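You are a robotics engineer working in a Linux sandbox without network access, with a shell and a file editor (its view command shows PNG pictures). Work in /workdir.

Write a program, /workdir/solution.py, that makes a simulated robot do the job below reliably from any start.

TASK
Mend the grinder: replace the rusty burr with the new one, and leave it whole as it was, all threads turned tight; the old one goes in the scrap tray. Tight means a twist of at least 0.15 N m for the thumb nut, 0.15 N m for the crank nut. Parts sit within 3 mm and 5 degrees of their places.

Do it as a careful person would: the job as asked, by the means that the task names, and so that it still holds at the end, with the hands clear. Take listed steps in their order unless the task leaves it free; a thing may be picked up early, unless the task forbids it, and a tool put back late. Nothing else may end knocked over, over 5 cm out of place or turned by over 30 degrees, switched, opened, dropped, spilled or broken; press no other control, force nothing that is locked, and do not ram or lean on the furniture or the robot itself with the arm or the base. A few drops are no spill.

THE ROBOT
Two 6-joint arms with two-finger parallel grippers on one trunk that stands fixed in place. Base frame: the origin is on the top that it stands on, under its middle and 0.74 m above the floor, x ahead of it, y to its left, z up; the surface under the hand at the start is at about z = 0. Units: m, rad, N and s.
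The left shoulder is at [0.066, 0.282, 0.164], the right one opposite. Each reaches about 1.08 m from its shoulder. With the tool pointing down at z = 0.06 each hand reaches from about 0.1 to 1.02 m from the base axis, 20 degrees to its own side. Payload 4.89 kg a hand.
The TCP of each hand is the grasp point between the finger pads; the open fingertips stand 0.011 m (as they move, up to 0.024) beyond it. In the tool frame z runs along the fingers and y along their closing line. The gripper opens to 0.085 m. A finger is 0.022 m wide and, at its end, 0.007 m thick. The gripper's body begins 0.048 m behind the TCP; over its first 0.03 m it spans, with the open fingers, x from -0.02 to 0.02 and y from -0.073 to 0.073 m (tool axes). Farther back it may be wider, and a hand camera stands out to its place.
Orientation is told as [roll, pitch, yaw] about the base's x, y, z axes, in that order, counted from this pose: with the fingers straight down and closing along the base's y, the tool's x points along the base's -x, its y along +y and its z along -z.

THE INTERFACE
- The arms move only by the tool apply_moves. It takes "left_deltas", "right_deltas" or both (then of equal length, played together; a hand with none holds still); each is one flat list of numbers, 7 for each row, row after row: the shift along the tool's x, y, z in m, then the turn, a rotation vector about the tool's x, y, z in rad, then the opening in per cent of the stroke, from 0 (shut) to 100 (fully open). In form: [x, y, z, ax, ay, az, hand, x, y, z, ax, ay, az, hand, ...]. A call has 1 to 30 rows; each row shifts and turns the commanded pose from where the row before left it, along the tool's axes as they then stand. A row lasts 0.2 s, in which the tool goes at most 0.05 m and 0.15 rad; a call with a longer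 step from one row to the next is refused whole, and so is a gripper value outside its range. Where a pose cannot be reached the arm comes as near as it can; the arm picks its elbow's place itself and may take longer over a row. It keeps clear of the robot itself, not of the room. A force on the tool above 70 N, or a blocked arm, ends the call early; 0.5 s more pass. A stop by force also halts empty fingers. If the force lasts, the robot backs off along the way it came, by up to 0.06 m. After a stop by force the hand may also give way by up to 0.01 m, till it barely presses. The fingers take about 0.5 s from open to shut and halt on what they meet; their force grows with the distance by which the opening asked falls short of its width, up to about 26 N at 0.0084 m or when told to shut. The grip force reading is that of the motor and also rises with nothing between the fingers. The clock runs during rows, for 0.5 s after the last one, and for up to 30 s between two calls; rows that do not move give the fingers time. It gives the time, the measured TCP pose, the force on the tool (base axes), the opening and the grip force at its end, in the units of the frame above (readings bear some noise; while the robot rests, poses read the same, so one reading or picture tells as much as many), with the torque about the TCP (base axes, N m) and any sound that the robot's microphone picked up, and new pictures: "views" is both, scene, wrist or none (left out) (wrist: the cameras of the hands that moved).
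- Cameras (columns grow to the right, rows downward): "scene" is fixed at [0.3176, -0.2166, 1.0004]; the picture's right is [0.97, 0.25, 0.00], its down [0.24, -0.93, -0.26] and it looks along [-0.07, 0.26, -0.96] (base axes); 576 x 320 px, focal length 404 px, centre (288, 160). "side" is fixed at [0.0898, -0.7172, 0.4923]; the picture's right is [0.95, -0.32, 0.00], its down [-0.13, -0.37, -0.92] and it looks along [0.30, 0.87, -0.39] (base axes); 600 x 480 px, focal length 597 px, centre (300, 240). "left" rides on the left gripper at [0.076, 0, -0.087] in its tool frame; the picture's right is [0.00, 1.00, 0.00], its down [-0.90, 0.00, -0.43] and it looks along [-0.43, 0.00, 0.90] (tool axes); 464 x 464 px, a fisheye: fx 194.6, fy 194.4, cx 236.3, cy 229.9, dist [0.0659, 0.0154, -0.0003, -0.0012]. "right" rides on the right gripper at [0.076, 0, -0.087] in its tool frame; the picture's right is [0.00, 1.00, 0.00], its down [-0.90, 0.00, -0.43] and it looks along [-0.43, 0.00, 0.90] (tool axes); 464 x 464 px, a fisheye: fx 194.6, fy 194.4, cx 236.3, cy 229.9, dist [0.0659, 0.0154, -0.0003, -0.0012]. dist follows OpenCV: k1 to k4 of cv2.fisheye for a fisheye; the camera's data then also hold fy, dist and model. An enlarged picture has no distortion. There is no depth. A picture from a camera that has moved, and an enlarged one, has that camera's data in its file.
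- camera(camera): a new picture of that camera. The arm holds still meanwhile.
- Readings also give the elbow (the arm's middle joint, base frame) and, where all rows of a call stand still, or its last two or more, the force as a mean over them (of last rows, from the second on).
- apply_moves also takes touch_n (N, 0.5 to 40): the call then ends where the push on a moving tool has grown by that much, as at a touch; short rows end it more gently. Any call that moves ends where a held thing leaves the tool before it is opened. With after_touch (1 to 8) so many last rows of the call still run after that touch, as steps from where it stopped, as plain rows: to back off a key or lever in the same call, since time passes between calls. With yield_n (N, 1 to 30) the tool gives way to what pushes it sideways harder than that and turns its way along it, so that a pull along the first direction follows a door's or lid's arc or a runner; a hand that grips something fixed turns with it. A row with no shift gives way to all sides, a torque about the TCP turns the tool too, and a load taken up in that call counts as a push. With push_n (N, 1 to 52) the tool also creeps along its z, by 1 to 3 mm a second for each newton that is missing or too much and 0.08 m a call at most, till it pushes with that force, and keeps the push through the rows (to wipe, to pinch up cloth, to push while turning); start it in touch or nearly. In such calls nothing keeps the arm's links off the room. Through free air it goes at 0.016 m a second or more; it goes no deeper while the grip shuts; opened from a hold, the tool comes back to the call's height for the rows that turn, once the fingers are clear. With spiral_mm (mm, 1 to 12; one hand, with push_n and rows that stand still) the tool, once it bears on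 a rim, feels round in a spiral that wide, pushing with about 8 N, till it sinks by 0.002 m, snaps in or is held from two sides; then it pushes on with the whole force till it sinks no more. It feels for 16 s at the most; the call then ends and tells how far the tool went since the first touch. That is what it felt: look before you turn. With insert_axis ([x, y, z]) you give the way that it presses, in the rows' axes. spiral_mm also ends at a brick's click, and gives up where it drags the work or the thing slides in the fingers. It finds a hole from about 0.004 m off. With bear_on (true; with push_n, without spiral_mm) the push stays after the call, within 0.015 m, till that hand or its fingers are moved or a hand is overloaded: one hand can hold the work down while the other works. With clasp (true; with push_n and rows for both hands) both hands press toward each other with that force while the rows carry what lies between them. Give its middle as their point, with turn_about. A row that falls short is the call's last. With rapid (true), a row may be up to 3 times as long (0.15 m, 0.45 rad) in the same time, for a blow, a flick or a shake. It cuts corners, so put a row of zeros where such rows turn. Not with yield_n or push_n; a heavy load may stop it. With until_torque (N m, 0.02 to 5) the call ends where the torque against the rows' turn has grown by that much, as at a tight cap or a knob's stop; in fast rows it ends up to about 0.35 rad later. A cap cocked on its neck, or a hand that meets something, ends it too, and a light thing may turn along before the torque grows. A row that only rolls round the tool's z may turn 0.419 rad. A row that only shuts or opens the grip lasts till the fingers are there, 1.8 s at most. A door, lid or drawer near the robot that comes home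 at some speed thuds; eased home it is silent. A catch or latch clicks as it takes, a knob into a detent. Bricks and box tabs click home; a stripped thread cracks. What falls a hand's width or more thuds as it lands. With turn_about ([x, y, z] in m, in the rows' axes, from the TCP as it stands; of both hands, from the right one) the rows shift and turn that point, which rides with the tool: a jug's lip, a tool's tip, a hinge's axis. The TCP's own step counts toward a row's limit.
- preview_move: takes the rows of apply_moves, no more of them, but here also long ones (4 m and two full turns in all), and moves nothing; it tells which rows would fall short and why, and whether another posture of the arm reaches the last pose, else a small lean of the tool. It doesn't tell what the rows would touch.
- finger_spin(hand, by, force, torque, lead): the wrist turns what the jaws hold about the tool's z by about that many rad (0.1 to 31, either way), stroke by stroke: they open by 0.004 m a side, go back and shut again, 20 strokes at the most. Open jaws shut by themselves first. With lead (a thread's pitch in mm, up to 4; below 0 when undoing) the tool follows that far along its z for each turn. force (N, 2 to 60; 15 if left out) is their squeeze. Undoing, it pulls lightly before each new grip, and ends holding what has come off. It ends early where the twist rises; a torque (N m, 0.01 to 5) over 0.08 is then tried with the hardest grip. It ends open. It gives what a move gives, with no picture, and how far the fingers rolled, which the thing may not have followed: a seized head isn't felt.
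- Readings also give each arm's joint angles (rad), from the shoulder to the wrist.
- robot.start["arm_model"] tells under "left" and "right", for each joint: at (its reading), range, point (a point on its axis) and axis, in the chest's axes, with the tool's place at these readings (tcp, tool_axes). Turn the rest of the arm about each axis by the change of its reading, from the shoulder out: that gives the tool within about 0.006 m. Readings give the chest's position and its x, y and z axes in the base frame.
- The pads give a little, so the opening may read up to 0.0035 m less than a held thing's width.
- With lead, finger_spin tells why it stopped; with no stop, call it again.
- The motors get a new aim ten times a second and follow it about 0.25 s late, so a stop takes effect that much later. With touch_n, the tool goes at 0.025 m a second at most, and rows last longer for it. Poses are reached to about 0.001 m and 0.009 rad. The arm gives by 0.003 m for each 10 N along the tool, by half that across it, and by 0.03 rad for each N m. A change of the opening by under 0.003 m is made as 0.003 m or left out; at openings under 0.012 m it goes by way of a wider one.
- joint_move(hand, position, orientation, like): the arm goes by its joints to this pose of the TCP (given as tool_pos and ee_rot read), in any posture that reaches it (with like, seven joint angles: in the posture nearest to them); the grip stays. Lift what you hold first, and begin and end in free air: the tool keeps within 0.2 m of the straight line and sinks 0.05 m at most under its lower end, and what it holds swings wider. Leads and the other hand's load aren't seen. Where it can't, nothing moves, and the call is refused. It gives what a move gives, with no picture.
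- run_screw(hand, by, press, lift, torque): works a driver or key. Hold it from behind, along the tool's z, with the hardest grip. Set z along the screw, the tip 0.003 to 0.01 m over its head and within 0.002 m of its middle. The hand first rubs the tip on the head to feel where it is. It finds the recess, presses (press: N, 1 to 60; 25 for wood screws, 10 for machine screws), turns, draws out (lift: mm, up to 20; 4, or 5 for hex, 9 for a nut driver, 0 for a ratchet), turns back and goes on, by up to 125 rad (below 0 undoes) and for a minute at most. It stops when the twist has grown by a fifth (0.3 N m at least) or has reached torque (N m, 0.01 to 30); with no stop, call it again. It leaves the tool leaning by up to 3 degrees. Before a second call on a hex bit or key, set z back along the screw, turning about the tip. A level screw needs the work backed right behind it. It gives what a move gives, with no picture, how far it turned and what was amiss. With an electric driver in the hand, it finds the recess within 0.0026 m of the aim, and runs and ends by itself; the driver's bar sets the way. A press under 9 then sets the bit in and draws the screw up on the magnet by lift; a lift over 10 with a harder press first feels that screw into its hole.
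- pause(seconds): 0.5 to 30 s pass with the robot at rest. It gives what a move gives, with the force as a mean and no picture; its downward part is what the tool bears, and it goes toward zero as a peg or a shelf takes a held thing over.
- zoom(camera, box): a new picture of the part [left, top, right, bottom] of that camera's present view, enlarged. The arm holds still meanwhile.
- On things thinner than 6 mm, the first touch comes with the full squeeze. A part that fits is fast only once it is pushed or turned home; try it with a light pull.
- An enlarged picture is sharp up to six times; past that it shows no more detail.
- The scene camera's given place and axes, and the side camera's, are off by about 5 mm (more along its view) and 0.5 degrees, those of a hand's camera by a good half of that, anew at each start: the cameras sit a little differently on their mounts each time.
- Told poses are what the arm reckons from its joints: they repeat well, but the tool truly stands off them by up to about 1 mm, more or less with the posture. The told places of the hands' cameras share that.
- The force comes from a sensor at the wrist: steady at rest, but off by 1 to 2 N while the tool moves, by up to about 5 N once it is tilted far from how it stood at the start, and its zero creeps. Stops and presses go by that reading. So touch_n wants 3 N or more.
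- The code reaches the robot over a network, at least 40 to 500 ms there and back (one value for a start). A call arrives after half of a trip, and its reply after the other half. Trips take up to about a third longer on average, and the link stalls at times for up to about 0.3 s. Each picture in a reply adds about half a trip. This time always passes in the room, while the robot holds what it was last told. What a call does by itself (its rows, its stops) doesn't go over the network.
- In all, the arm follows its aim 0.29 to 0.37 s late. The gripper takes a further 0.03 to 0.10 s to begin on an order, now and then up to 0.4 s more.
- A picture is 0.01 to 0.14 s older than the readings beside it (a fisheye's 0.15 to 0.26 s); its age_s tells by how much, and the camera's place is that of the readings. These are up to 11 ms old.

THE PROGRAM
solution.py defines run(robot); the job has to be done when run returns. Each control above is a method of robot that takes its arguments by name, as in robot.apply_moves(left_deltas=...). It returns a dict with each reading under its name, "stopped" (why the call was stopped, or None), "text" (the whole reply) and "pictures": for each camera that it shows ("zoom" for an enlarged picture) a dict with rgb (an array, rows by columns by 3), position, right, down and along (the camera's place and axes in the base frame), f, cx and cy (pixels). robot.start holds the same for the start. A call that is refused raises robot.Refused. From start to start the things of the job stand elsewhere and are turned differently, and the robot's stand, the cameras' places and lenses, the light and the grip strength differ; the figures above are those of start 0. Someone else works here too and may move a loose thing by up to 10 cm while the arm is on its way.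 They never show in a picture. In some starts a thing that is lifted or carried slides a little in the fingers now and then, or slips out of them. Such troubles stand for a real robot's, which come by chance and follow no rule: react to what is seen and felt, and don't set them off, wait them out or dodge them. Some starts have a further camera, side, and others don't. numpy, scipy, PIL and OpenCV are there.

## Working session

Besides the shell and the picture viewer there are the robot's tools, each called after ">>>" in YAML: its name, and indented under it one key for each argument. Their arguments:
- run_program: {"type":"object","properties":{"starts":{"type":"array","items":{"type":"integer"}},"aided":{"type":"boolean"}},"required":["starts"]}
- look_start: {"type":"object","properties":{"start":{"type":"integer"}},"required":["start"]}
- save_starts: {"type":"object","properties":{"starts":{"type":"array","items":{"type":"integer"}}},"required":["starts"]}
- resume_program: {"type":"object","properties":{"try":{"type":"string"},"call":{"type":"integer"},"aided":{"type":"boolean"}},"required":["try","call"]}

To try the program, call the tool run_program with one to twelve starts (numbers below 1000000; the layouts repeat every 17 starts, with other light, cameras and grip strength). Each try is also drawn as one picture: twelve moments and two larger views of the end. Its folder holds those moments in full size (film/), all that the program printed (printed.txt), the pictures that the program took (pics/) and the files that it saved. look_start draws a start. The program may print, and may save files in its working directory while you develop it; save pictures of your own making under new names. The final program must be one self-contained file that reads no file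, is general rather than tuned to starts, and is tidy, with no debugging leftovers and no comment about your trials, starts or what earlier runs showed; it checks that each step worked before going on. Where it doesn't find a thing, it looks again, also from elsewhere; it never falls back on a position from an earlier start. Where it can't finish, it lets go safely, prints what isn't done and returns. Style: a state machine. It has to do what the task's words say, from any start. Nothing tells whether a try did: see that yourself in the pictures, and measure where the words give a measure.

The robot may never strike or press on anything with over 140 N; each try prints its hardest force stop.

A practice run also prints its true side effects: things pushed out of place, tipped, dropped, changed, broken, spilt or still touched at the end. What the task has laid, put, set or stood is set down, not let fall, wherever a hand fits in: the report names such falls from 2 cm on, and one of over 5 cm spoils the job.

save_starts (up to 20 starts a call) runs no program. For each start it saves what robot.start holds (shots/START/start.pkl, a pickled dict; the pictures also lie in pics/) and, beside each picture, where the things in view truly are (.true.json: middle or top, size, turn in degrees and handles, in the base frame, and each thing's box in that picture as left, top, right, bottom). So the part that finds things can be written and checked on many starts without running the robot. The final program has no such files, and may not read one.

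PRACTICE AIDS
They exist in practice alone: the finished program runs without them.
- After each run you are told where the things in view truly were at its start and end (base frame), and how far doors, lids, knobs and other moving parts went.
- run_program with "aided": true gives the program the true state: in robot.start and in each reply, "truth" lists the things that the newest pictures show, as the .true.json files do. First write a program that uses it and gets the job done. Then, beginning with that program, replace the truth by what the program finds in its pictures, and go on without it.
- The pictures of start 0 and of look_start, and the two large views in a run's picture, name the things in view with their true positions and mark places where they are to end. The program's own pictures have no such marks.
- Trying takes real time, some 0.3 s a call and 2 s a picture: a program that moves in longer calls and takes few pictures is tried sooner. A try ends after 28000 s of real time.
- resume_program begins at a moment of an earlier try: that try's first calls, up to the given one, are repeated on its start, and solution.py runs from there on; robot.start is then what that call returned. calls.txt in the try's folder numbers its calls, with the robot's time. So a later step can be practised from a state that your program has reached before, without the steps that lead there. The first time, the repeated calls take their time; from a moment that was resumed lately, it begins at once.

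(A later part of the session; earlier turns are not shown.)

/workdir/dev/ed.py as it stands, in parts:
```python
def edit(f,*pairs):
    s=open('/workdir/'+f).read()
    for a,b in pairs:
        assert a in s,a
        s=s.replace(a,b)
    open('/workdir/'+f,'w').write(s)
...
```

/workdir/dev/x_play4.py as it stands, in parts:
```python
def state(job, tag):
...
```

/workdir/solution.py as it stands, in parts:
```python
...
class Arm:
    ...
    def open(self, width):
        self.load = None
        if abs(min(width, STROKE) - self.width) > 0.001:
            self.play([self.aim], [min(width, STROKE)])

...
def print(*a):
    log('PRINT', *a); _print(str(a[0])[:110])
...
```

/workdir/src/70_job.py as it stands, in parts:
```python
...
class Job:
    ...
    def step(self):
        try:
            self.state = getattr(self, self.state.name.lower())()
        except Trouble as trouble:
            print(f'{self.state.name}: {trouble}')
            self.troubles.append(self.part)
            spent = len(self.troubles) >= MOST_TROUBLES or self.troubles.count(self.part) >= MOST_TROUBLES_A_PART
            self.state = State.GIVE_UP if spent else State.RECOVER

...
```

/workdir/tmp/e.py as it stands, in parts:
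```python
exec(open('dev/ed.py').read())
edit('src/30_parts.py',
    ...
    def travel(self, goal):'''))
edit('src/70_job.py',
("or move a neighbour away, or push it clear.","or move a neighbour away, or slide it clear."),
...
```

```bash
cd /workdir; cat src/10_head.py src/30_parts.py src/40_shape.py
```

```text
"""Mend the coffee grinder: swap the rusty burr for the new one and rebuild the grinder.

The job is a state machine (class Job). Every part is found with the hand cameras by
fitting its edges, is measured again in the fingers before it is put on, and every
step is checked by sight or by feel before the next begins.
"""
import copy
import itertools
import math
from dataclasses import dataclass
from enum import Enum, auto
from functools import cached_property, partial

import cv2
import numpy as np
from scipy.optimize import least_squares
from scipy.spatial.transform import Rotation

# ---------------------------------------------------------------- geometry

UP = np.array([0.0, 0.0, 1.0])
TOOL_DOWN = np.diag([-1.0, 1.0, -1.0])
TURN = 2 * math.pi


def vec(*values):
    return np.array(values, float)


def unit(v):
    return v / max(np.linalg.norm(v), 1e-12)


def heading(angle):
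    return vec(math.cos(angle), math.sin(angle), 0)


def bearing(v):
    return math.atan2(v[1], v[0])


def at_height(point, z):
    return vec(point[0], point[1], z)


def flat_distance(a, b):
    return math.hypot(a[0] - b[0], a[1] - b[1])


def wrap(angle, period=TURN):
    return (angle + period / 2) % period - period / 2


def turns(period, count):
    return np.arange(count) * period / count


def around(middle, reach, count):
    return middle + np.linspace(-reach, reach, count)


def rotation(rotvec):
    return Rotation.from_rotvec(rotvec).as_matrix()


def rotvec_of(matrix):
    return Rotation.from_matrix(matrix).as_rotvec()


def swing(a, b):
    """The shortest rotation that takes direction a to direction b."""
    axis = np.cross(a, b)
    if np.linalg.norm(axis) < 1e-9:
        axis = np.cross(a, vec(0.6, 0.8, 0.1))
    return rotation(unit(axis) * math.acos(np.clip(a @ b, -1, 1)))


def tool_axes(yaw, pitch=0.0):
    return Rotation.from_euler('xyz', [0, pitch, yaw]).as_matrix() @ TOOL_DOWN


@dataclass(frozen=True)
class Pose:
    """A place p with axes R (as columns)."""
    p: np.ndarray
    R: np.ndarray

    @staticmethod
    def upright(point, yaw=0.0):
        return Pose(np.array(point, float), rotation(UP * yaw))

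    def __matmul__(self, other):
        return Pose(self.p + self.R @ other.p, self.R @ other.R)

    def inverse(self):
        return Pose(-self.R.T @ self.p, self.R.T)

    def apply(self, points):
        return np.asarray(points) @ self.R.T + self.p

    def shifted(self, offset):
        return Pose(self.p + offset, self.R)

    def backed(self, distance):
        """Drawn back along its own z."""
        return self.shifted(-distance * self.axis)

    def spun(self, angle):
        """Turned about its own z."""
        return self @ Pose.upright([0, 0, 0], angle)

    @property
    def axis(self):
        return self.R[:, 2]

    @property
    def yaw(self):
        return bearing(self.R[:, 0])

    @property
    def tilt(self):
        return math.acos(np.clip(self.R[2, 2], -1, 1))


ORIGIN = Pose.upright([0, 0, 0])


def tool_pose(point, yaw, pitch=0.0):
    return Pose(np.array(point, float), tool_axes(yaw, pitch))


def tool_yaw(pose):
    return bearing(pose.R[:, 1]) - math.pi / 2


def glide(start, goal, step=0.04, turn_step=0.14, whole_turns=0):
    """Evenly spaced poses from just after start to goal; whole_turns takes the yaw the other way round."""
    yaw = wrap(tool_yaw(goal) - tool_yaw(start)) + whole_turns * TURN
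    lean = rotvec_of(rotation(-UP * yaw) @ goal.R @ start.R.T)
    shift = goal.p - start.p
    count = max(1, math.ceil(np.linalg.norm(shift) / step - 1e-6),
                math.ceil(math.hypot(abs(yaw) + abs(lean[2]), np.linalg.norm(lean[:2])) / turn_step))
    shares = np.arange(1, count + 1)[:, None] / count
    axes = rotation(shares * UP * yaw) @ rotation(shares * lean) @ start.R
    return [Pose(start.p + share * shift, R) for share, R in zip(shares, axes)]


class Trouble(Exception):
    """A step did not go as it should."""


class NoRoom(Trouble):
    """No way was found that keeps clear of everything."""


# ---------------------------------------------------------------- the things of the job

BOX_TOP, STUD_RADIUS, STUD_TOP = 0.088, 0.082, 0.106
THUMB_NUT_TOP, BURR_TOP, HUB_TOP, SPINDLE_TOP, CRANK_NUT_TOP = 0.108, 0.122, 0.197, 0.209, 0.2115
NUT_HEIGHT, BURR_HEIGHT, HUB_HEIGHT = 0.014, 0.030, 0.012
KNOB_RADIUS, HOPPER_RIM, TRAY_FLOOR, TRAY_RIM, BOARD_TOP = 0.085, 0.158, 0.004, 0.025, 0.01
PITCH, THREAD_TURNS, CRANK_DROOP = 0.001, 6.0, 0.12


def beads(a, b, radius, count):
    """A row of spheres (x, y, z, radius) from a to b."""
    return np.column_stack([np.linspace(a, b, count), np.full(count, radius)])


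def tipped(*degrees):
    """Attitudes, each tipped from upright by (about x, then about y)."""
    return [Rotation.from_euler('xy', angles, degrees=True).as_matrix() for angles in degrees]


@dataclass(frozen=True, eq=False)
class Thing:
    """What a thing looks like and the room it takes: spheres, and a block (middle, half sizes)."""
    name: str
    shape: object
    spheres: np.ndarray
    block: tuple = None


@dataclass(frozen=True, eq=False)
class Part(Thing):
    """A part of the grinder.

    width is what the fingers span at its usual grasp, period the turn after which it looks the same,
    handle (x, lower z, upper z, width) a round stretch to grip it by, pinches (x, z, closing axis, width)
    further places to grip it, rests the ways it may lie, and colours those that prevail on its sides.
    """
    width: float = 0.0
    period: float = 0.0
    handle: tuple = None
    pinches: list = ()
    rests: list = ()
    colours: list = ()

    @cached_property
    def middle(self):
        return (self.shape.points.min(0) + self.shape.points.max(0)) / 2

    @cached_property
    def size(self):
        return float(np.linalg.norm(self.shape.points - self.middle, axis=1).max())

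    @cached_property
    def core(self):
        x, lower, upper, _ = self.handle
        return vec(x, 0, (lower + upper) / 2)

    def fills(self, pose, points):
        """Whether any of the points is inside it; the hopper's funnel is hollow."""
        local = pose.inverse().apply(points)
        return any(solid.holds(local).any() for solid in self.shape.solids if solid is not FUNNEL)

    def foot(self, pose):
        """The height of its lowest point."""
        return pose.apply(self.shape.points)[:, 2].min()

    def lying(self, axes, point):
        """The pose with those axes in which the part lies on a level top, its middle over that point."""
        pose = Pose(point - axes @ self.middle, axes)
        return pose.shifted(UP * (point[2] - self.foot(pose)))


def both_faces(outline, height):
    return outline + outline.placed(Pose(-UP * height, rotation(vec(math.pi, 0, 0))))


def nut(name, width, colour):
    radius = width / 2
    shape = Shape([Turned((-NUT_HEIGHT, 0.007), (-0.009, 0.007)),
                   Turned((-0.009, radius - 0.001), (-0.008, radius), (-0.001, radius), (0, radius - 0.001))],
                  both_faces(ring(0.0033, count=16), NUT_HEIGHT))
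    return Part(name, shape, vec(0, 0, -NUT_HEIGHT / 2, radius + 0.001)[None], width=width,
                handle=(0, -0.008, -0.001, width), pinches=[(0, -NUT_HEIGHT / 2, 2, NUT_HEIGHT)],
                rests=tipped((0, 0), (90, 0), (180, 0)), colours=[colour])


def burr(name, colour):
    shape = Shape([Turned((-BURR_HEIGHT, 0.01775), (-0.021, 0.01775), (0, 0.0118))],
                  both_faces(rectangle(0.01264, 0.01264, count=12, sign=1), BURR_HEIGHT), 0.003, 0.0004)
    return Part(name, shape, vec(0, 0, -0.019, 0.019)[None], width=0.036, period=TURN / 4,
                handle=(0, -0.029, -0.019, 0.036), pinches=[(0, -BURR_HEIGHT / 2, 2, BURR_HEIGHT)],
                rests=tipped((0, 0), (106, 0), (180, 0)), colours=[colour])


STEEL, BRASS, RUST = (0.25, -0.18, -0.28), (0.55, -1.02, -0.75), (0.6, -0.48, -0.5)
NOTHING = np.zeros((0, 4))
DIAGONAL = Pose.upright([0, 0, 0], math.pi / 4)
LEAFLET_SLOPE = Pose(vec(0.082, 0, 0.125), rotation(vec(0, 0.468, 0)))
FUNNEL = Turned((0, 0.0267), (0.037, 0.0267), (0.07, 0.0458))
STUD_AND_DRAWER_KNOB = vec((STUD_RADIUS, 0, 0.1, 0.007), (0.0615, 0.0615, 0.035, 0.012))
SCREW_TIP = ring(0.003, -0.0008, 24, -1) + ring(0.0021, 0, 16)
CRANK_ARM = (line((0.015, -0.007, -0.003), (0.072, -0.007, -0.003), 14)
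             + line((0.072, 0.007, -0.003), (0.015, 0.007, -0.003), 14))

BOX = Thing('box', rectangle(0.148, 0.148, BOX_TOP, count=10).placed(DIAGONAL),
            np.vstack([STUD_AND_DRAWER_KNOB, STUD_AND_DRAWER_KNOB * [-1, -1, 1, 1]]),
            (DIAGONAL.shifted(UP * BOX_TOP / 2), vec(0.078, 0.078, BOX_TOP / 2)))
SPINDLE = Thing('spindle', rectangle(0.008, 0.008, HUB_TOP - SPINDLE_TOP) + ring(0.0021, count=16),
                beads((0, 0, -0.003), (0, 0, -0.09), 0.006, 9))
HOPPER = Part('hopper',
              Shape([Block((-0.0939, -0.0116, 0), (0.0939, 0.0116, 0.006)), FUNNEL,
                     Block((-0.0463, -0.0051, 0.07), (0.0463, 0.0051, 0.074)), Turned((0.07, 0.0118), (0.09, 0.0118))],
                    ring(0.0423, 0.07, 60) + ring(0.00625, 0.088, 12), 0.004),
              np.vstack([beads((-0.085, 0, 0.006), (0.085, 0, 0.006), 0.012, 9),
                         vec((0, 0, 0.025, 0.028), (0, 0, 0.08, 0.014)),
                         np.column_stack([ring(0.033, 0.058, count=10).points, np.full(10, 0.016)])]),
              width=0.0233, period=TURN / 2, handle=(0, 0.014, 0.034, 0.0534),
              rests=tipped((0, 0), (75, 0), (150, 0)), colours=[(0.35, -0.62, -0.75), (0.27, -0.22, -1.3)])
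CRANK = Part('crank',
             Shape([Turned((-HUB_HEIGHT, 0.012), (0, 0.012)), Block((0.005, -0.007, -0.0072), (0.0913, 0.007, -0.0021)),
                    Turned((-0.0021, 0.0071), (0.0014, 0.0106), (0.0295, 0.0106), (0.033, 0.0071), x=KNOB_RADIUS)],
                   both_faces(rectangle(0.0086, 0.0086, count=5, sign=1), HUB_HEIGHT), 0.003),
             np.vstack([vec(0, 0, -0.006, 0.013), beads((0.02, 0, -0.006), (0.07, 0, -0.006), 0.008, 5),
                        beads((KNOB_RADIUS, 0, 0.001), (KNOB_RADIUS, 0, 0.021), 0.012, 3)]),
             width=0.0139, period=TURN, handle=(KNOB_RADIUS, 0.01, 0.028, 0.0212),
             pinches=[(x, -0.0046, *way) for x in (0.045, 0.028) for way in ((1, 0.0139), (2, 0.0051))]
             + [(0, -HUB_HEIGHT / 2, 2, HUB_HEIGHT)],
             rests=tipped((0, 3), (91, 0), (-91, 0), (0, 160)),
             colours=[(0.55, -0.53, -0.85), (0.97, -0.47, -0.65)])
CRANK_NUT = nut('crank nut', 0.027, STEEL)
THUMB_NUTS = nut('first thumb nut', 0.0248, BRASS), nut('second thumb nut', 0.0248, BRASS)
NUTS = (CRANK_NUT, *THUMB_NUTS)
BURRS = OLD_BURR, NEW_BURR = burr('rusty burr', RUST), burr('new burr', STEEL)
TRAY = Thing('scrap tray', rectangle(0.13, 0.11, TRAY_RIM), NOTHING,
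             (Pose.upright([0, 0, 0.0125]), vec(0.065, 0.055, 0.0125)))
BOARD = Thing('spares board', rectangle(0.12, 0.12, 0.01), beads((0, 0, 0.012), (0, 0, 0.022), 0.008, 3),
              (Pose.upright([0, 0, 0.005]), vec(0.06, 0.06, 0.005)))
LEAFLET = Thing('leaflet',
                line((0, 0.21, 0.002), (0, -0.21, 0.002), 14, -1)
                + line((0, -0.21, 0), (0.067, -0.21, 0.132), 5, -1)
                + line((0.067, 0.21, 0.132), (0, 0.21, 0), 5, -1),
                beads((0.15, -0.15, 0), (0.15, 0.15, 0), 0.07, 4), (LEAFLET_SLOPE, vec(0.018, 0.21, 0.15)))


# ---------------------------------------------------------------- the room that things and arms take

ARM_BASES = {'left': vec(0.06, 0.42, 0.164), 'right': vec(0.06, -0.42, 0.164)}
UPPER_ARM, FOREARM, WRIST_OFFSET, WRIST_LINK, HAND_LENGTH = 0.425, 0.392, 0.133, 0.1, 0.242
STROKE, ROLL_LIMIT = 0.085, 3.0
BERTH = 0.12
TABLE_RIGHT, TABLE_FAR, CHAIR_TOP = -0.45, 0.74, 0.13
POLE = beads((0, 0, 0.02), (0, 0, 0.62), 0.055, 11)
FIXTURES = np.vstack([POLE] + [beads(at_height(base, 0.02), base, 0.072, 4) for base in ARM_BASES.values()])


def gap(spheres, others):
    """The least distance between two sets of spheres; either may be a run of sets."""
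    a, b = spheres[..., :, None, :], others[..., None, :, :]
    return float((np.linalg.norm(a[..., :3] - b[..., :3], axis=-1) - a[..., 3] - b[..., 3]).min(initial=1.0))


def gap_to_chairs(spheres):
    """Chair backs stand up beyond the table's right and far edges."""
    x, y, z, radius = np.moveaxis(spheres, -1, 0)
    inside = np.maximum(np.minimum(TABLE_FAR - x, y - TABLE_RIGHT), 0)
    return float((np.hypot(inside, np.maximum(z - CHAIR_TOP, 0)) - radius).min())


def placed(spheres, pose):
    return np.column_stack([pose.apply(spheres[:, :3]), spheres[:, 3]])


def fingertip(width):
    """How far the fingers reach beyond the TCP."""
    return 0.024 - 0.013 * (width / STROKE) ** 2


def gripper_blocks(width):
    tip, y = fingertip(width), width / 2
    one = [(0.012, y, y + 0.008, -0.02, tip + 0.001), (0.015, y + 0.004, y + 0.02, -0.05, tip - 0.02)]
    fingers = [Block((-x, near, back), (x, far, front)) for x, inner, outer, back, front in one
               for near, far in ((inner, outer), (-outer, -inner))]
    return fingers + [Block((-0.02, -0.04, -0.2), (0.02, 0.04, -0.048))]


def lowest_fingertip(tool, width):
    corners = [(x, y, fingertip(width)) for x in (-0.011, 0.011) for y in (-width / 2 - 0.007, width / 2 + 0.007)]
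    return tool.apply(corners)[:, 2].min()


def finger_spheres(width):
    tip, y = fingertip(width), width / 2
    one = vec((0.008, y + 0.0035, tip - 0.003, 0.0036), (-0.008, y + 0.0035, tip - 0.003, 0.0036),
              (0.0055, y + 0.004, tip - 0.008, 0.006), (-0.0055, y + 0.004, tip - 0.008, 0.006),
              (0, y + 0.006, tip - 0.022, 0.011), (0, y + 0.016, tip - 0.044, 0.016),
              (0, y + 0.02, tip - 0.064, 0.02))
    return np.vstack([one, one * [1, -1, 1, 1]])


HAND_SPHERES = vec((0, 0.025, -0.066, 0.024), (0, -0.025, -0.066, 0.024), (0, 0, -0.105, 0.04),
                   (0, 0, -0.145, 0.042), (0.082, 0, -0.098, 0.02), (0.055, 0, -0.125, 0.018),
                   (-0.042, 0, -0.085, 0.017), (-0.042, 0, -0.11, 0.017))


class Posture:
    """How an arm stands, elbow up, for each of a run of tool poses."""

    def __init__(self, side, poses):
        self.places, self.axes = np.array([pose.p for pose in poses]), np.array([pose.R for pose in poses])
        base, outward = ARM_BASES[side], 1 if side == 'left' else -1
        fingers = self.axes[:, :, 2]
        wrist = self.places - HAND_LENGTH * fingers
        x, y, _ = (wrist - base).T
        self.azimuth = np.arctan2(y, x) + outward * np.arcsin(np.minimum(WRIST_OFFSET / np.hypot(x, y), 1))
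        ahead = np.column_stack([np.cos(self.azimuth), np.sin(self.azimuth), np.zeros(len(poses))])
        across = np.cross(UP, ahead)
        link = np.cross(fingers, across)
        square = np.linalg.norm(link, axis=1)
        link /= square[:, None]
        knuckle = wrist - WRIST_LINK * link
        out, up = ((knuckle - base) * ahead).sum(1), knuckle[:, 2] - base[2]
        elbow = np.arccos(np.clip((out ** 2 + up ** 2 - UPPER_ARM ** 2 - FOREARM ** 2)
                                  / (2 * UPPER_ARM * FOREARM), -1, 1))
        lift = np.arctan2(out, up) - np.arctan2(FOREARM * np.sin(elbow), UPPER_ARM + FOREARM * np.cos(elbow))
        nod = lift + elbow + np.arctan2(link[:, 2], (link * ahead).sum(1))
        self.roll = np.unwrap(np.arctan2(-(link * self.axes[:, :, 1]).sum(1), -(link * self.axes[:, :, 0]).sum(1)))
        self.slack = float(np.min([ROLL_LIMIT - np.abs(self.roll), 2.8 - elbow, elbow - 0.3, lift + 1.5, 1.8 - lift,
                                   nod + 1.0, 4.6 - nod, 2.8 - np.abs(self.azimuth), square - 0.4,
                                   10 * (np.hypot(x, y) - WRIST_OFFSET - 0.03)]))
        inward = -outward * across
        joint = base + UPPER_ARM * (np.sin(lift)[:, None] * ahead + np.cos(lift)[:, None] * UP)
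        self.upper = np.hstack([self.bar(base + 0.145 * inward, joint + 0.145 * inward, 0.058, 7),
                                self.bar(base + 0.08 * inward, base + 0.145 * inward, 0.066, 2)])
        self.fore = self.bar(joint, knuckle - WRIST_OFFSET * inward, 0.046, 8)
        self.wrist = np.hstack([self.bar(knuckle - 0.065 * inward, knuckle - 0.015 * link, 0.045, 2),
                                self.bar(wrist - 0.02 * fingers, wrist + 0.055 * fingers, 0.045, 3)])

    @staticmethod
    def bar(a, b, radius, count):
        centres = np.linspace(a, b, count, axis=1)
        return np.concatenate([centres, np.full((*centres.shape[:2], 1), radius)], axis=-1)

    def carried(self, spheres):
        """Spheres given in the tool's axes, at each pose."""
        centres = self.places[:, None] + spheres[:, :3] @ self.axes.transpose(0, 2, 1)
        return np.concatenate([centres, np.broadcast_to(spheres[:, 3:], (*centres.shape[:2], 1))], axis=-1)


class Scene:
    """Where the things were last seen, which parts ride on the grinder or lie badly, and how far the nuts are on."""

    def __init__(self):
        self.poses = {}
        self.mounted = {SPINDLE, OLD_BURR, HOPPER, CRANK, *NUTS}
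        self.fallen = set()
        self.turns = dict.fromkeys(NUTS, THREAD_TURNS)

    def move_box(self, pose):
        change = pose @ self.poses[BOX].inverse()
        for thing in (self.mounted | {BOX}) & set(self.poses):
            self.poses[thing] = change @ self.poses[thing]

    def seat(self, part):
        """Where a part belongs, as the box and the spindle now stand."""
        box, spindle = self.poses[BOX], self.poses[SPINDLE]
        if part is HOPPER:
            return box.shifted(UP * BOX_TOP)
        if part in THUMB_NUTS:
            side = Pose.upright(UP * THUMB_NUT_TOP, math.pi * THUMB_NUTS.index(part))
            return box @ side @ Pose.upright((STUD_RADIUS, 0, 0))
        height = {CRANK_NUT: CRANK_NUT_TOP, CRANK: HUB_TOP}.get(part, BURR_TOP)
        return Pose.upright(at_height(spindle.p, height), spindle.yaw)

    def entry(self, part):
        """How far above its seat a part comes clear of the spindle or of its stud."""
        top = STUD_TOP if part in THUMB_NUTS else SPINDLE_TOP
        return top - self.seat(part).p[2] - part.shape.points[:, 2].min()

    def hangs(self, part, pose):
        """Whether a part at that pose is on the spindle or on its stud."""
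        offset = pose.p - self.seat(part).p
        return (pose.tilt < 0.45 and math.hypot(*offset[:2]) < (0.015 if part is HOPPER else 0.006)
                and -0.008 < offset[2] < self.entry(part) + 0.003)

    def seated(self, part):
        """Whether a part is home; a crank droops till its nut is on."""
        pose, seat = self.poses[part], self.seat(part)
        rise = PITCH * (THREAD_TURNS - self.turns[part]) if part in NUTS else 0.0
        return (abs(pose.p[2] - seat.p[2] - rise) < 0.004 and flat_distance(pose.p, seat.p) < 0.004
                and pose.tilt < (0.21 if part is CRANK else 0.09))

    def over(self, thing, point, margin=0.0):
        """Whether the point lies over the thing's block."""
        middle, half = thing.block
        return bool((np.abs((self.poses[thing] @ middle).inverse().apply(point)) < half + margin)[:2].all())

    def floor(self, point):
        """The height of the level top under a point."""
        tops = ((BOX, BOX_TOP), (BOARD, BOARD_TOP), (TRAY, TRAY_FLOOR))
        return next((top for thing, top in tops if self.over(thing, point, -0.008)), 0.0)

    def in_tray_wall(self, point):
        return point[2] < TRAY_RIM and self.over(TRAY, point, 0.004) and not self.over(TRAY, point, -0.007)

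    def spheres(self, thing):
        return placed(thing.spheres, self.poses[thing]) if thing in self.poses else NOTHING

    def neighbours(self, part):
        """The loose parts that lie near a part, the nearest first."""
        loose = {NEW_BURR, HOPPER, CRANK, *NUTS} - self.mounted - {part}
        gaps = {other: gap(self.spheres(part), self.spheres(other)) for other in loose}
        return sorted((other for other in loose if gaps[other] < BERTH), key=gaps.get)

    def room(self, spheres, ignore=()):
        """The least distance from the spheres to a thing."""
        things = [thing for thing in self.poses if thing not in ignore]
        least = gap(spheres, np.vstack([NOTHING] + [self.spheres(thing) for thing in things]))
        for thing in things:
            if thing.block:
                middle, half = thing.block
                beyond = np.abs((self.poses[thing] @ middle).inverse().apply(spheres[..., :3])) - half
                distance = np.linalg.norm(np.maximum(beyond, 0), axis=-1) + np.minimum(beyond.max(-1), 0)
                least = min(least, float((distance - spheres[..., 3]).min(initial=1.0)))
        return least
```

```bash
cd /workdir; cat src/50_arm.py src/55_sight.py
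```

```text
# ---------------------------------------------------------------- an arm, its gripper and its camera

ROWS_PER_CALL = 30
ROUTE_MARGIN = 0.015
WORK_CENTRE = vec(0.34, 0, 0)
HOMES = {'left': tool_pose((0.42, 0.42, 0.40), 0), 'right': tool_pose((0.42, -0.38, 0.40), 0)}


class Link:
    """The robot, and its newest readings."""

    def __init__(self, robot):
        self.robot = robot
        self.readings = dict(robot.start)

    def call(self, control, **arguments):
        try:
            reply = getattr(self.robot, control)(**arguments)
        except self.robot.Refused as refusal:
            raise Trouble(f'{control} was refused: {refusal}')
        self.readings.update(reply)
        return reply


class Arm:
    def __init__(self, link, scene, side):
        self.link, self.scene, self.side = link, scene, side
        self.other = None
        self.aim = self.pose
        self.station = HOMES[side]
        self.width = min(self.reading('opening'), STROKE)
        self.load, self.hold, self.span = None, None, 0.0
        self.refused = []
        self.lens = View(link.readings['pictures'][side])
        self.mount = self.pose.inverse() @ self.lens.told
        self.correction = ORIGIN
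        self.table_tone = None
        self.at_rest = True

    # readings

    def reading(self, name):
        return self.link.readings[f'{self.side}_{name}']

    @property
    def pose(self):
        return Pose(vec(*self.reading('tool_pos')),
                    Rotation.from_euler('xyz', self.reading('ee_rot')).as_matrix() @ TOOL_DOWN)

    def rest(self):
        if not self.at_rest:
            self.link.call('pause', seconds=0.5)
            self.at_rest = True

    def force(self):
        self.rest()
        return vec(*self.reading('wrist_force'))

    def twist(self):
        self.rest()
        return self.reading('torque')[2]

    def picture(self, points=None, margin=0.0):
        """A new picture; with points, an enlarged one that shows them with about that margin."""
        self.rest()
        if points is None:
            picture = self.link.call('camera', camera=self.side)['pictures'][self.side]
        else:
            local = (self.pose @ self.mount @ self.correction).inverse().apply(np.atleast_2d(points))
            pixels = self.lens.centre + self.lens.focal * image_plane(local, self.lens.dist)
            half = np.ptp(pixels, axis=0).max() / 2 + self.lens.focal[0] * margin / np.linalg.norm(local.mean(0))
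            half = np.clip(half, 39, 150)
            u, v = np.clip((pixels.min(0) + pixels.max(0)) / 2, half, len(self.lens.rgb) - half)
            box = [int(round(bound)) for bound in (u - half, v - half, u + half, v + half)]
            picture = self.link.call('zoom', camera=self.side, box=box)['pictures']['zoom']
        return View(picture, self.correction, self.pose, gripper_blocks(self.reading('opening')))

    # planning

    def spheres(self, pose):
        posture = Posture(self.side, [pose])
        hand = posture.carried(np.vstack([HAND_SPHERES, finger_spheres(self.width)]))
        return np.hstack([hand, posture.wrist, posture.fore, posture.upper])[0]

    def room(self, poses, width=None, ignore=(), working=True):
        """The clearance along a run of tool poses; below zero where the arm cannot stand so.

        At working poses the fingers need only not touch, and the other arm counts as at its station.
        """
        posture = Posture(self.side, poses)
        if posture.slack < (0.05 if working else 0.0) or any(alike(a, b) for a in self.refused for b in poses):
            return -1.0
        ignore = (*ignore, self.load)
        fingers = posture.carried(finger_spheres(self.width if width is None else width))
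        body = np.hstack([posture.carried(HAND_SPHERES), posture.wrist])
        outer = np.hstack([fingers, body])
        if working:
            if self.scene.room(fingers, ignore) < 0.001 or (outer @ vec(0, 0, 1, -1)).min() < -0.0005:
                return -1.0
        else:
            load = placed(self.load.spheres, self.hold) if self.load else NOTHING
            body = outer = np.hstack([outer, posture.carried(load)])
        links = np.hstack([posture.fore, posture.upper])
        other = self.other.spheres(self.other.station if working else self.other.aim)
        return min(self.scene.room(np.hstack([body, links]), ignore),
                   1.0 if working else float((outer @ vec(0, 0, 1, -1)).min()),
                   gap(np.hstack([body, links]), other) - 0.02,
                   gap(fingers, other[len(HAND_SPHERES) + fingers.shape[1]:]) - 0.03,
                   gap(outer, FIXTURES), gap(links, POLE) + 0.025, gap_to_chairs(np.hstack([outer, posture.fore])),
                   gap(outer, posture.upper) - 0.028, gap(posture.carried(HAND_SPHERES), posture.fore[:, :6]))

    def route(self, start, goal):
        """The lowest free way to the goal: straight up, across, straight down."""
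        def room(poses):
            return self.room(poses, working=False)

        least_up, least_down = (min(ROUTE_MARGIN, room([pose])) - 0.003 for pose in (start, goal))
        top = max(start.p[2], goal.p[2])
        for height in (*(top + np.arange(0, 0.36, 0.025)), *np.arange(top - 0.025, 0.1, -0.025)):
            over_start, over_goal = (Pose(at_height(pose.p, height), pose.R) for pose in (start, goal))
            up, down = glide(start, over_start), glide(over_goal, goal)
            if room(up) < least_up or room(down) < least_down:
                continue
            for bulge, whole_turns in itertools.product((0, 0.08, 0.16), (0, 1, -1)):
                across = glide(over_start, over_goal, whole_turns=whole_turns)
                if bulge:
                    middle = across[(len(across) - 1) // 2].shifted(vec(bulge, 0, 0))
                    across = glide(over_start, middle) + glide(middle, over_goal)
                if room([over_start] + across) >= ROUTE_MARGIN:
                    return up + [over_start] + across + [over_goal] + down
        raise NoRoom(f'the {self.side} arm finds no free way')

    def neutral_yaw(self, point):
        """The yaw of an upright tool at that point with its last joint in the middle of its range."""
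        return float(Posture(self.side, [tool_pose(point, 0)]).azimuth[0])

    def effort(self, goal):
        """Roughly how many rows it takes to get there."""
        rolls = [Posture(self.side, [pose]).roll[0] for pose in (self.aim, goal)]
        return max(np.linalg.norm(goal.p - self.aim.p) / 0.04, abs(rolls[0] - rolls[1]) / 0.14)

    # moving

    def play(self, poses, widths=None, **stops):
        """Go through the poses, one a row; returns why the move was stopped, or None."""
        widths = widths or [self.width] * len(poses)
        for first in range(0, len(poses), ROWS_PER_CALL):
            rows, aim = [], self.aim
            for pose, width in zip(poses[first:first + ROWS_PER_CALL], widths[first:]):
                step, aim = aim.inverse() @ pose, pose
                rows += [round(float(v), 6) for v in (*step.p, *rotvec_of(step.R), 100 * width / STROKE)]
            stopped = self.link.call('apply_moves', **{f'{self.side}_deltas': rows}, **stops)['stopped']
            self.aim, self.width, self.at_rest = self.pose if stopped else aim, width, False
            if stopped:
                return stopped
        return None

    def follow(self, poses):
        """Go through free air; if the arm does not get there, try the rest of the way once more."""
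        goal = poses[-1]
        for _ in range(2):
            stopped = self.play(poses)
            self.check_load()
            if stopped:
                raise Trouble(f'the {self.side} arm was {stopped}')
            if math.dist(self.pose.p, goal.p) < 0.008:
                return
            self.rest()
            self.aim = self.pose
            poses = glide(self.aim, goal, 0.02)
        self.refused.append(goal)
        raise Trouble(f'the {self.side} arm fell short')

    def move(self, goal, step=0.03):
        self.follow(glide(self.aim, goal, step))

    def rise(self, height, step=0.03):
        self.move(self.aim.shifted(UP * height), step)

    def reach(self, goal, step=0.02):
        """Move there, and take out what the joints leave over."""
        self.move(goal, step)
        for _ in range(3):
            self.rest()
            error = goal.inverse() @ self.pose
            askew = np.linalg.norm(rotvec_of(error.R)) > 0.005
            if np.linalg.norm(error.p) < 0.0004 and not askew:
                break
            self.aim = Pose((self.pose.p + goal.p) / 2, self.pose.R if askew else goal.R)
            self.move(goal)

    def feel(self, goal, step=0.001, force=4.0):
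        """Creep toward the goal; true if something was touched on the way."""
        return self.play(glide(self.aim, goal, step), touch_n=force) is not None

    def wipe(self, shift):
        """Slide by that much, keeping a light push on what the fingers bear on."""
        self.play(glide(self.aim, self.aim.shifted(shift), 0.0025), push_n=6)
        self.rest()
        self.aim = self.pose

    def travel(self, goal):
        """Send the other arm to its station, and go there; by way of home if there is no direct way."""
        moves = [(self.other, self.other.station)] * (math.dist(self.other.aim.p, self.other.station.p) > 0.02)
        for arm, end in moves + [(self, goal)]:
            if arm.at_rest and np.linalg.norm(rotvec_of(arm.aim.R.T @ arm.pose.R)) > 0.01:
                arm.aim = arm.pose
            try:
                way = arm.route(arm.aim, end)
            except NoRoom:
                way = arm.route(arm.aim, HOMES[arm.side]) + arm.route(HOMES[arm.side], end)
            arm.follow(way)

    def roll(self, angle, rise=0.0, rate=0.4, width=None, **stops):
        """Turn about the upright tool's axis, anticlockwise from above; a new width is set first."""
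        count = max(1, math.ceil(abs(angle) / rate))
        poses = [self.aim @ Pose.upright(-UP * rise * i / count, -angle * i / count) for i in range(count + 1)]
        if Posture(self.side, poses).slack < 0:
            raise Trouble(f'the {self.side} wrist cannot turn that far')
        if width is None:
            return self.play(poses[1:], **stops)
        self.width = width
        return self.play(poses, **stops)

    def roll_open(self, angle, height, width):
        """Let go, and turn back to that true height; the commanded height creeps from grip to grip."""
        self.aim, rise = Pose(at_height(self.aim.p, self.pose.p[2]), self.aim.R), height - self.pose.p[2]
        if abs(rise) > 0.0008:
            self.play([self.aim, self.aim.shifted(UP * rise)], [width, width])
            rise = 0.0
        self.roll(angle, rise, width=width)

    def open(self, width):
        self.load = None
        if abs(min(width, STROKE) - self.width) > 0.001:
            self.play([self.aim], [min(width, STROKE)])

    def grip(self, part, span=None):
        self.span = span or part.width
        self.play([self.aim], [0.0])
        self.check_grip(part)

    def holds(self):
        return max(self.span - 0.005, 0.001) < self.reading('opening') < self.span + 0.003

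    def check_grip(self, part):
        if not self.holds():
            raise Trouble(f'the {part.name} is not in the {self.side} fingers')

    def check_load(self):
        if self.load:
            self.scene.poses[self.load] = self.pose @ self.hold
            self.check_grip(self.load)

    def take(self, part):
        """The gripped part now goes with the hand."""
        self.load, self.hold = part, self.pose.inverse() @ self.scene.poses[part]
        self.scene.mounted.discard(part)

    def carrying_to(self, pose):
        """The tool pose that brings the load to that pose."""
        return pose @ self.hold.inverse()

    # looking

    def viewpoint(self, point, height):
        """A tool pose with the camera that high over the point, or as nearly over it as there is room."""
        inward = unit(at_height(WORK_CENTRE - point, 0))
        attitudes = [tool_axes(yaw, pitch) for pitch in (0.0, 0.45) for yaw in tool_yaw(self.aim) + turns(TURN, 12)]
        options = []
        for offset in (UP * 0, UP * 0.06, inward * 0.07, inward * 0.14 + UP * 0.1):
            poses = [Pose(point + UP * height + offset - axes @ self.mount.p, axes) for axes in attitudes]
            options += sorted(poses, key=lambda pose: self.effort(pose) + 200 * (1 + pose.axis[2]))
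        return choose(options, self.room_to_pass, f'place for the {self.side} camera to look from', ample=0.018)

    def look_down(self, point, height, size):
        """An enlarged picture from above the point."""
        self.travel(self.viewpoint(point, height))
        return self.picture(point, size)

    def room_to_pass(self, pose):
        """The clearance at a pose that a route is to end at."""
        posture = Posture(self.side, [pose])
        load = placed(self.load.spheres, self.hold) if self.load else NOTHING
        ends = posture.carried(np.vstack([finger_spheres(self.width), load]))
        return min(self.room([pose]), self.scene.room(ends, [self.load]))


def alike(a, b):
    return np.linalg.norm(a.p - b.p) < 0.03 and np.trace(a.R.T @ b.R) > 2.75


def choose(options, room, what, ample=0.025, least=0.004, further=()):
    """The first option with ample room, else the roomiest; further are more costly measures of its room."""
    best, most = None, least
    for option in options:
        clearance = room(option)
        for measure in further:
            if clearance > most:
                clearance = min(clearance, measure(option))
        if clearance >= ample:
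            return option
        if clearance > most:
            best, most = option, clearance
    if best is None:
        raise NoRoom(f'there is no {what}')
    return best


# ---------------------------------------------------------------- finding things

FLAT = (0.003, 0.003, 0.0005, 0.002, 0.002, 0.05)
PINNED = (0.001, 0.001, 0.001, 0.02, 0.02, 0.02)
FIRM = (0.002, 0.002, 0.002, 0.04, 0.04, 0.05)
LOOSE = (0.003, 0.003, 0.003, 0.09, 0.09, 0.09)
WIDE_WINDOWS = (14, 11, 8, 6, 4, 3, 2.5, 2.5)
COLOUR_SPREAD = vec(0.22, 0.24, 0.42)


def best_of(fits):
    """Of (pose, match) pairs, the one that matches best."""
    return max(fits, key=lambda pair: pair[1])


def fit(shape, view, guess, radius, yaws=(0.0,), freedom=FLAT, cell=0.0005, count=2):
    """Search round a guessed pose, turned by each of the yaws, and refine: (pose, match)."""
    attitude = Pose(np.zeros(3), guess.R)
    places = search(view.outline(shape, guess).placed(attitude), view, guess.p, radius, yaws, cell, count, 4 * cell)
    return best_of(refine(shape, [view], place @ attitude, freedom) for place, _ in places)


def likeness(part, view, pose):
    """How well the part's edges show at that pose, less a forfeit if what is there has another colour."""
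    colour = view.colour_at(pose.apply(0.4 * part.middle + 0.6 * part.shape.points[::3]))
    forfeit = 0.15 * np.clip(np.abs((colour - part.colours) / COLOUR_SPREAD).max(1).min() - 1, 0, 1)
    return all_round_match(part.shape, view, pose) - forfeit


def spot(part, view, attitudes, centre, radius, count):
    """Likely poses of a part that lies in one of these attitudes on the level of centre: (pose, score)."""
    cell = max(0.0008, part.size / 45)
    found = []
    for axes in [axes @ rotation(UP * spin) for axes in attitudes
                 for spin in turns(part.period, 3 if part in BURRS and 0.4 < abs(axes[2, 2]) < 0.99 else 1)]:
        lying = part.lying(axes, centre)
        middle = lying.apply(part.middle)
        about_middle = lying.shifted(-middle)
        outline = part.shape.seen_from(about_middle.inverse().apply(vec(0.001, 0, 0.25))).placed(about_middle)
        period = part.period if abs(axes[2, 2]) > 0.99 else TURN
        yaws = turns(period, max(1, round(period * part.size / cell / 4)))
        places = search(outline, view, middle, radius, yaws, cell, count, 5 * cell, all_round=True)
        found += [(place @ about_middle, score) for place, score in places]
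    return sorted(found, key=lambda pair: -pair[1])


def resolve(part, views, guess, floor, possible):
    """The pose of a part that lies anyhow near the guess, over that floor, from two close views: (pose, match).

    Poses that pass the test possible come first, and of like matches the one that explains more edges.
    """
    if part.period in (TURN, TURN / 2):
        tilts = [(x, y) for y in range(-66, 67, 22) for x in range(0, 360 if part is CRANK else 181, 30)]
    else:
        tilts = [(x, 0) for x in range(15, 180, 15)]
    middle = guess.apply(part.middle)
    level = at_height(middle, part.foot(guess))
    starts = [guess] + [pose for pose, _ in spot(part, views[0], part.rests, level, 0.012, 1)]
    starts += [pose for pose, _ in spot(part, views[0], tipped(*tilts), level, 0.012, 1)[:5]]
    freedom = (0.003, 0.003, 0.003, 0.15, 0.15, 0.15)
    fits = [refine(part.shape, views, pose, PINNED)
            for view in views for pose, _ in spot(part, view, part.rests, at_height(middle, floor), 0.016, 1)[:2]]
    for start in starts:
        pose, _ = refine(part.shape, views[:1], start, (0.003, 0.003, 0.003, 0.05, 0.05, 0.05))
        ray = unit(views[0].pose.p - pose.apply(part.middle))
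        rises = [pose.shifted(ray * rise) for rise in np.arange(-0.024, 0.049, 0.004)]
        pose = max(rises, key=lambda risen: refine(part.shape, views[1:], risen, PINNED, (8, 4))[1])
        fits.append(refine(part.shape, views, pose, freedom, WIDE_WINDOWS))

    def merit(found):
        edges = len(views[0].outline(part.shape, found[0]).points)
        match = np.mean([found[1] + all_round_match(part.shape, view, found[0]) for view in views]) / 2
        return (match + 0.2 * possible(found[0])) * edges ** 0.25

    pose, _ = max(fits, key=merit)
    spins = turns(part.period, 6 if part in BURRS else 1)
    return best_of(refine(part.shape, views, pose.spun(spin), freedom) for spin in spins)


def grounded(part, pose, view):
    """A part that is about on the table is slid along the line of sight to rest on it."""
    if part.foot(pose) > 0.003:
        return pose
    ray = view.pose.p - pose.apply(part.middle)
    return pose.shifted(-part.foot(pose) * ray / ray[2])


def nearest_twin(pose, other, period):
    """The pose, turned by its symmetry to lie nearest to the other one."""
    yaw = (pose.inverse() @ other).yaw
    return pose.spun(yaw - wrap(yaw, period) if period else yaw)


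def solve_mounting(sightings, guess):
    """A hand camera's mounting error, and a point's place, from views of that point at a known height."""
    def unpack(x):
        return Pose(x[:3] * 0.004, rotation(x[3:6] * 0.005)), guess + x[6:] * [0.01, 0.01, 0.0001]

    def misfit(x):
        correction, point = unpack(x)
        errors = [image_plane((camera @ correction).inverse().apply(point)) - image_plane(local)
                  for camera, local in sightings]
        return np.concatenate([np.ravel(errors) / 0.001, x])

    solution = least_squares(misfit, np.zeros(9))
    return (*unpack(solution.x), float(np.abs(solution.fun[:-9]).max()) * 0.001)
```

```bash
cd /workdir; python3 - <<'E'
exec(open('dev/ed.py').read())
edit('src/70_job.py',
("""        except Trouble as trouble:
            print(f'{self.state.name}: {trouble}')
            self.troubles""","""        except (Trouble, ValueError) as trouble:    # a fit that breaks down raises a ValueError
            print(f'{self.state.name}: {trouble}')
            self.troubles"""))
E
rm -rf src_v7; cp -r src src_v7; OMP_NUM_THREADS=1 python3 dev/dry.py 0 | tail -2 | cut -c1-80; cat src/*.py > solution.py; python3 -c "import solution; print('ok')"; wc -l solution.py; grep -n "open(\|pickle\|truth\|imwrite\|savefig\|debug\|TODO" solution.py | grep -v "arm.open\|left.open\|right.open\|def open"; df -h /workdir | tail -1
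```

```text
The grinder is mended.
  calls 946 rows 4103 troubles 0 9s [('l', 'f', np.float64(0.47)), ('r', 'f', np
ok
2488 solution.py
1020:    def roll_open(self, angle, height, width):
2022:        arm.roll_open(-angle, self.nut_height(nut_) + GRIP_HEIGHTS[nut_], nut_.width + 0.008)
/dev/vda        252G   15G   68G  18% /
```

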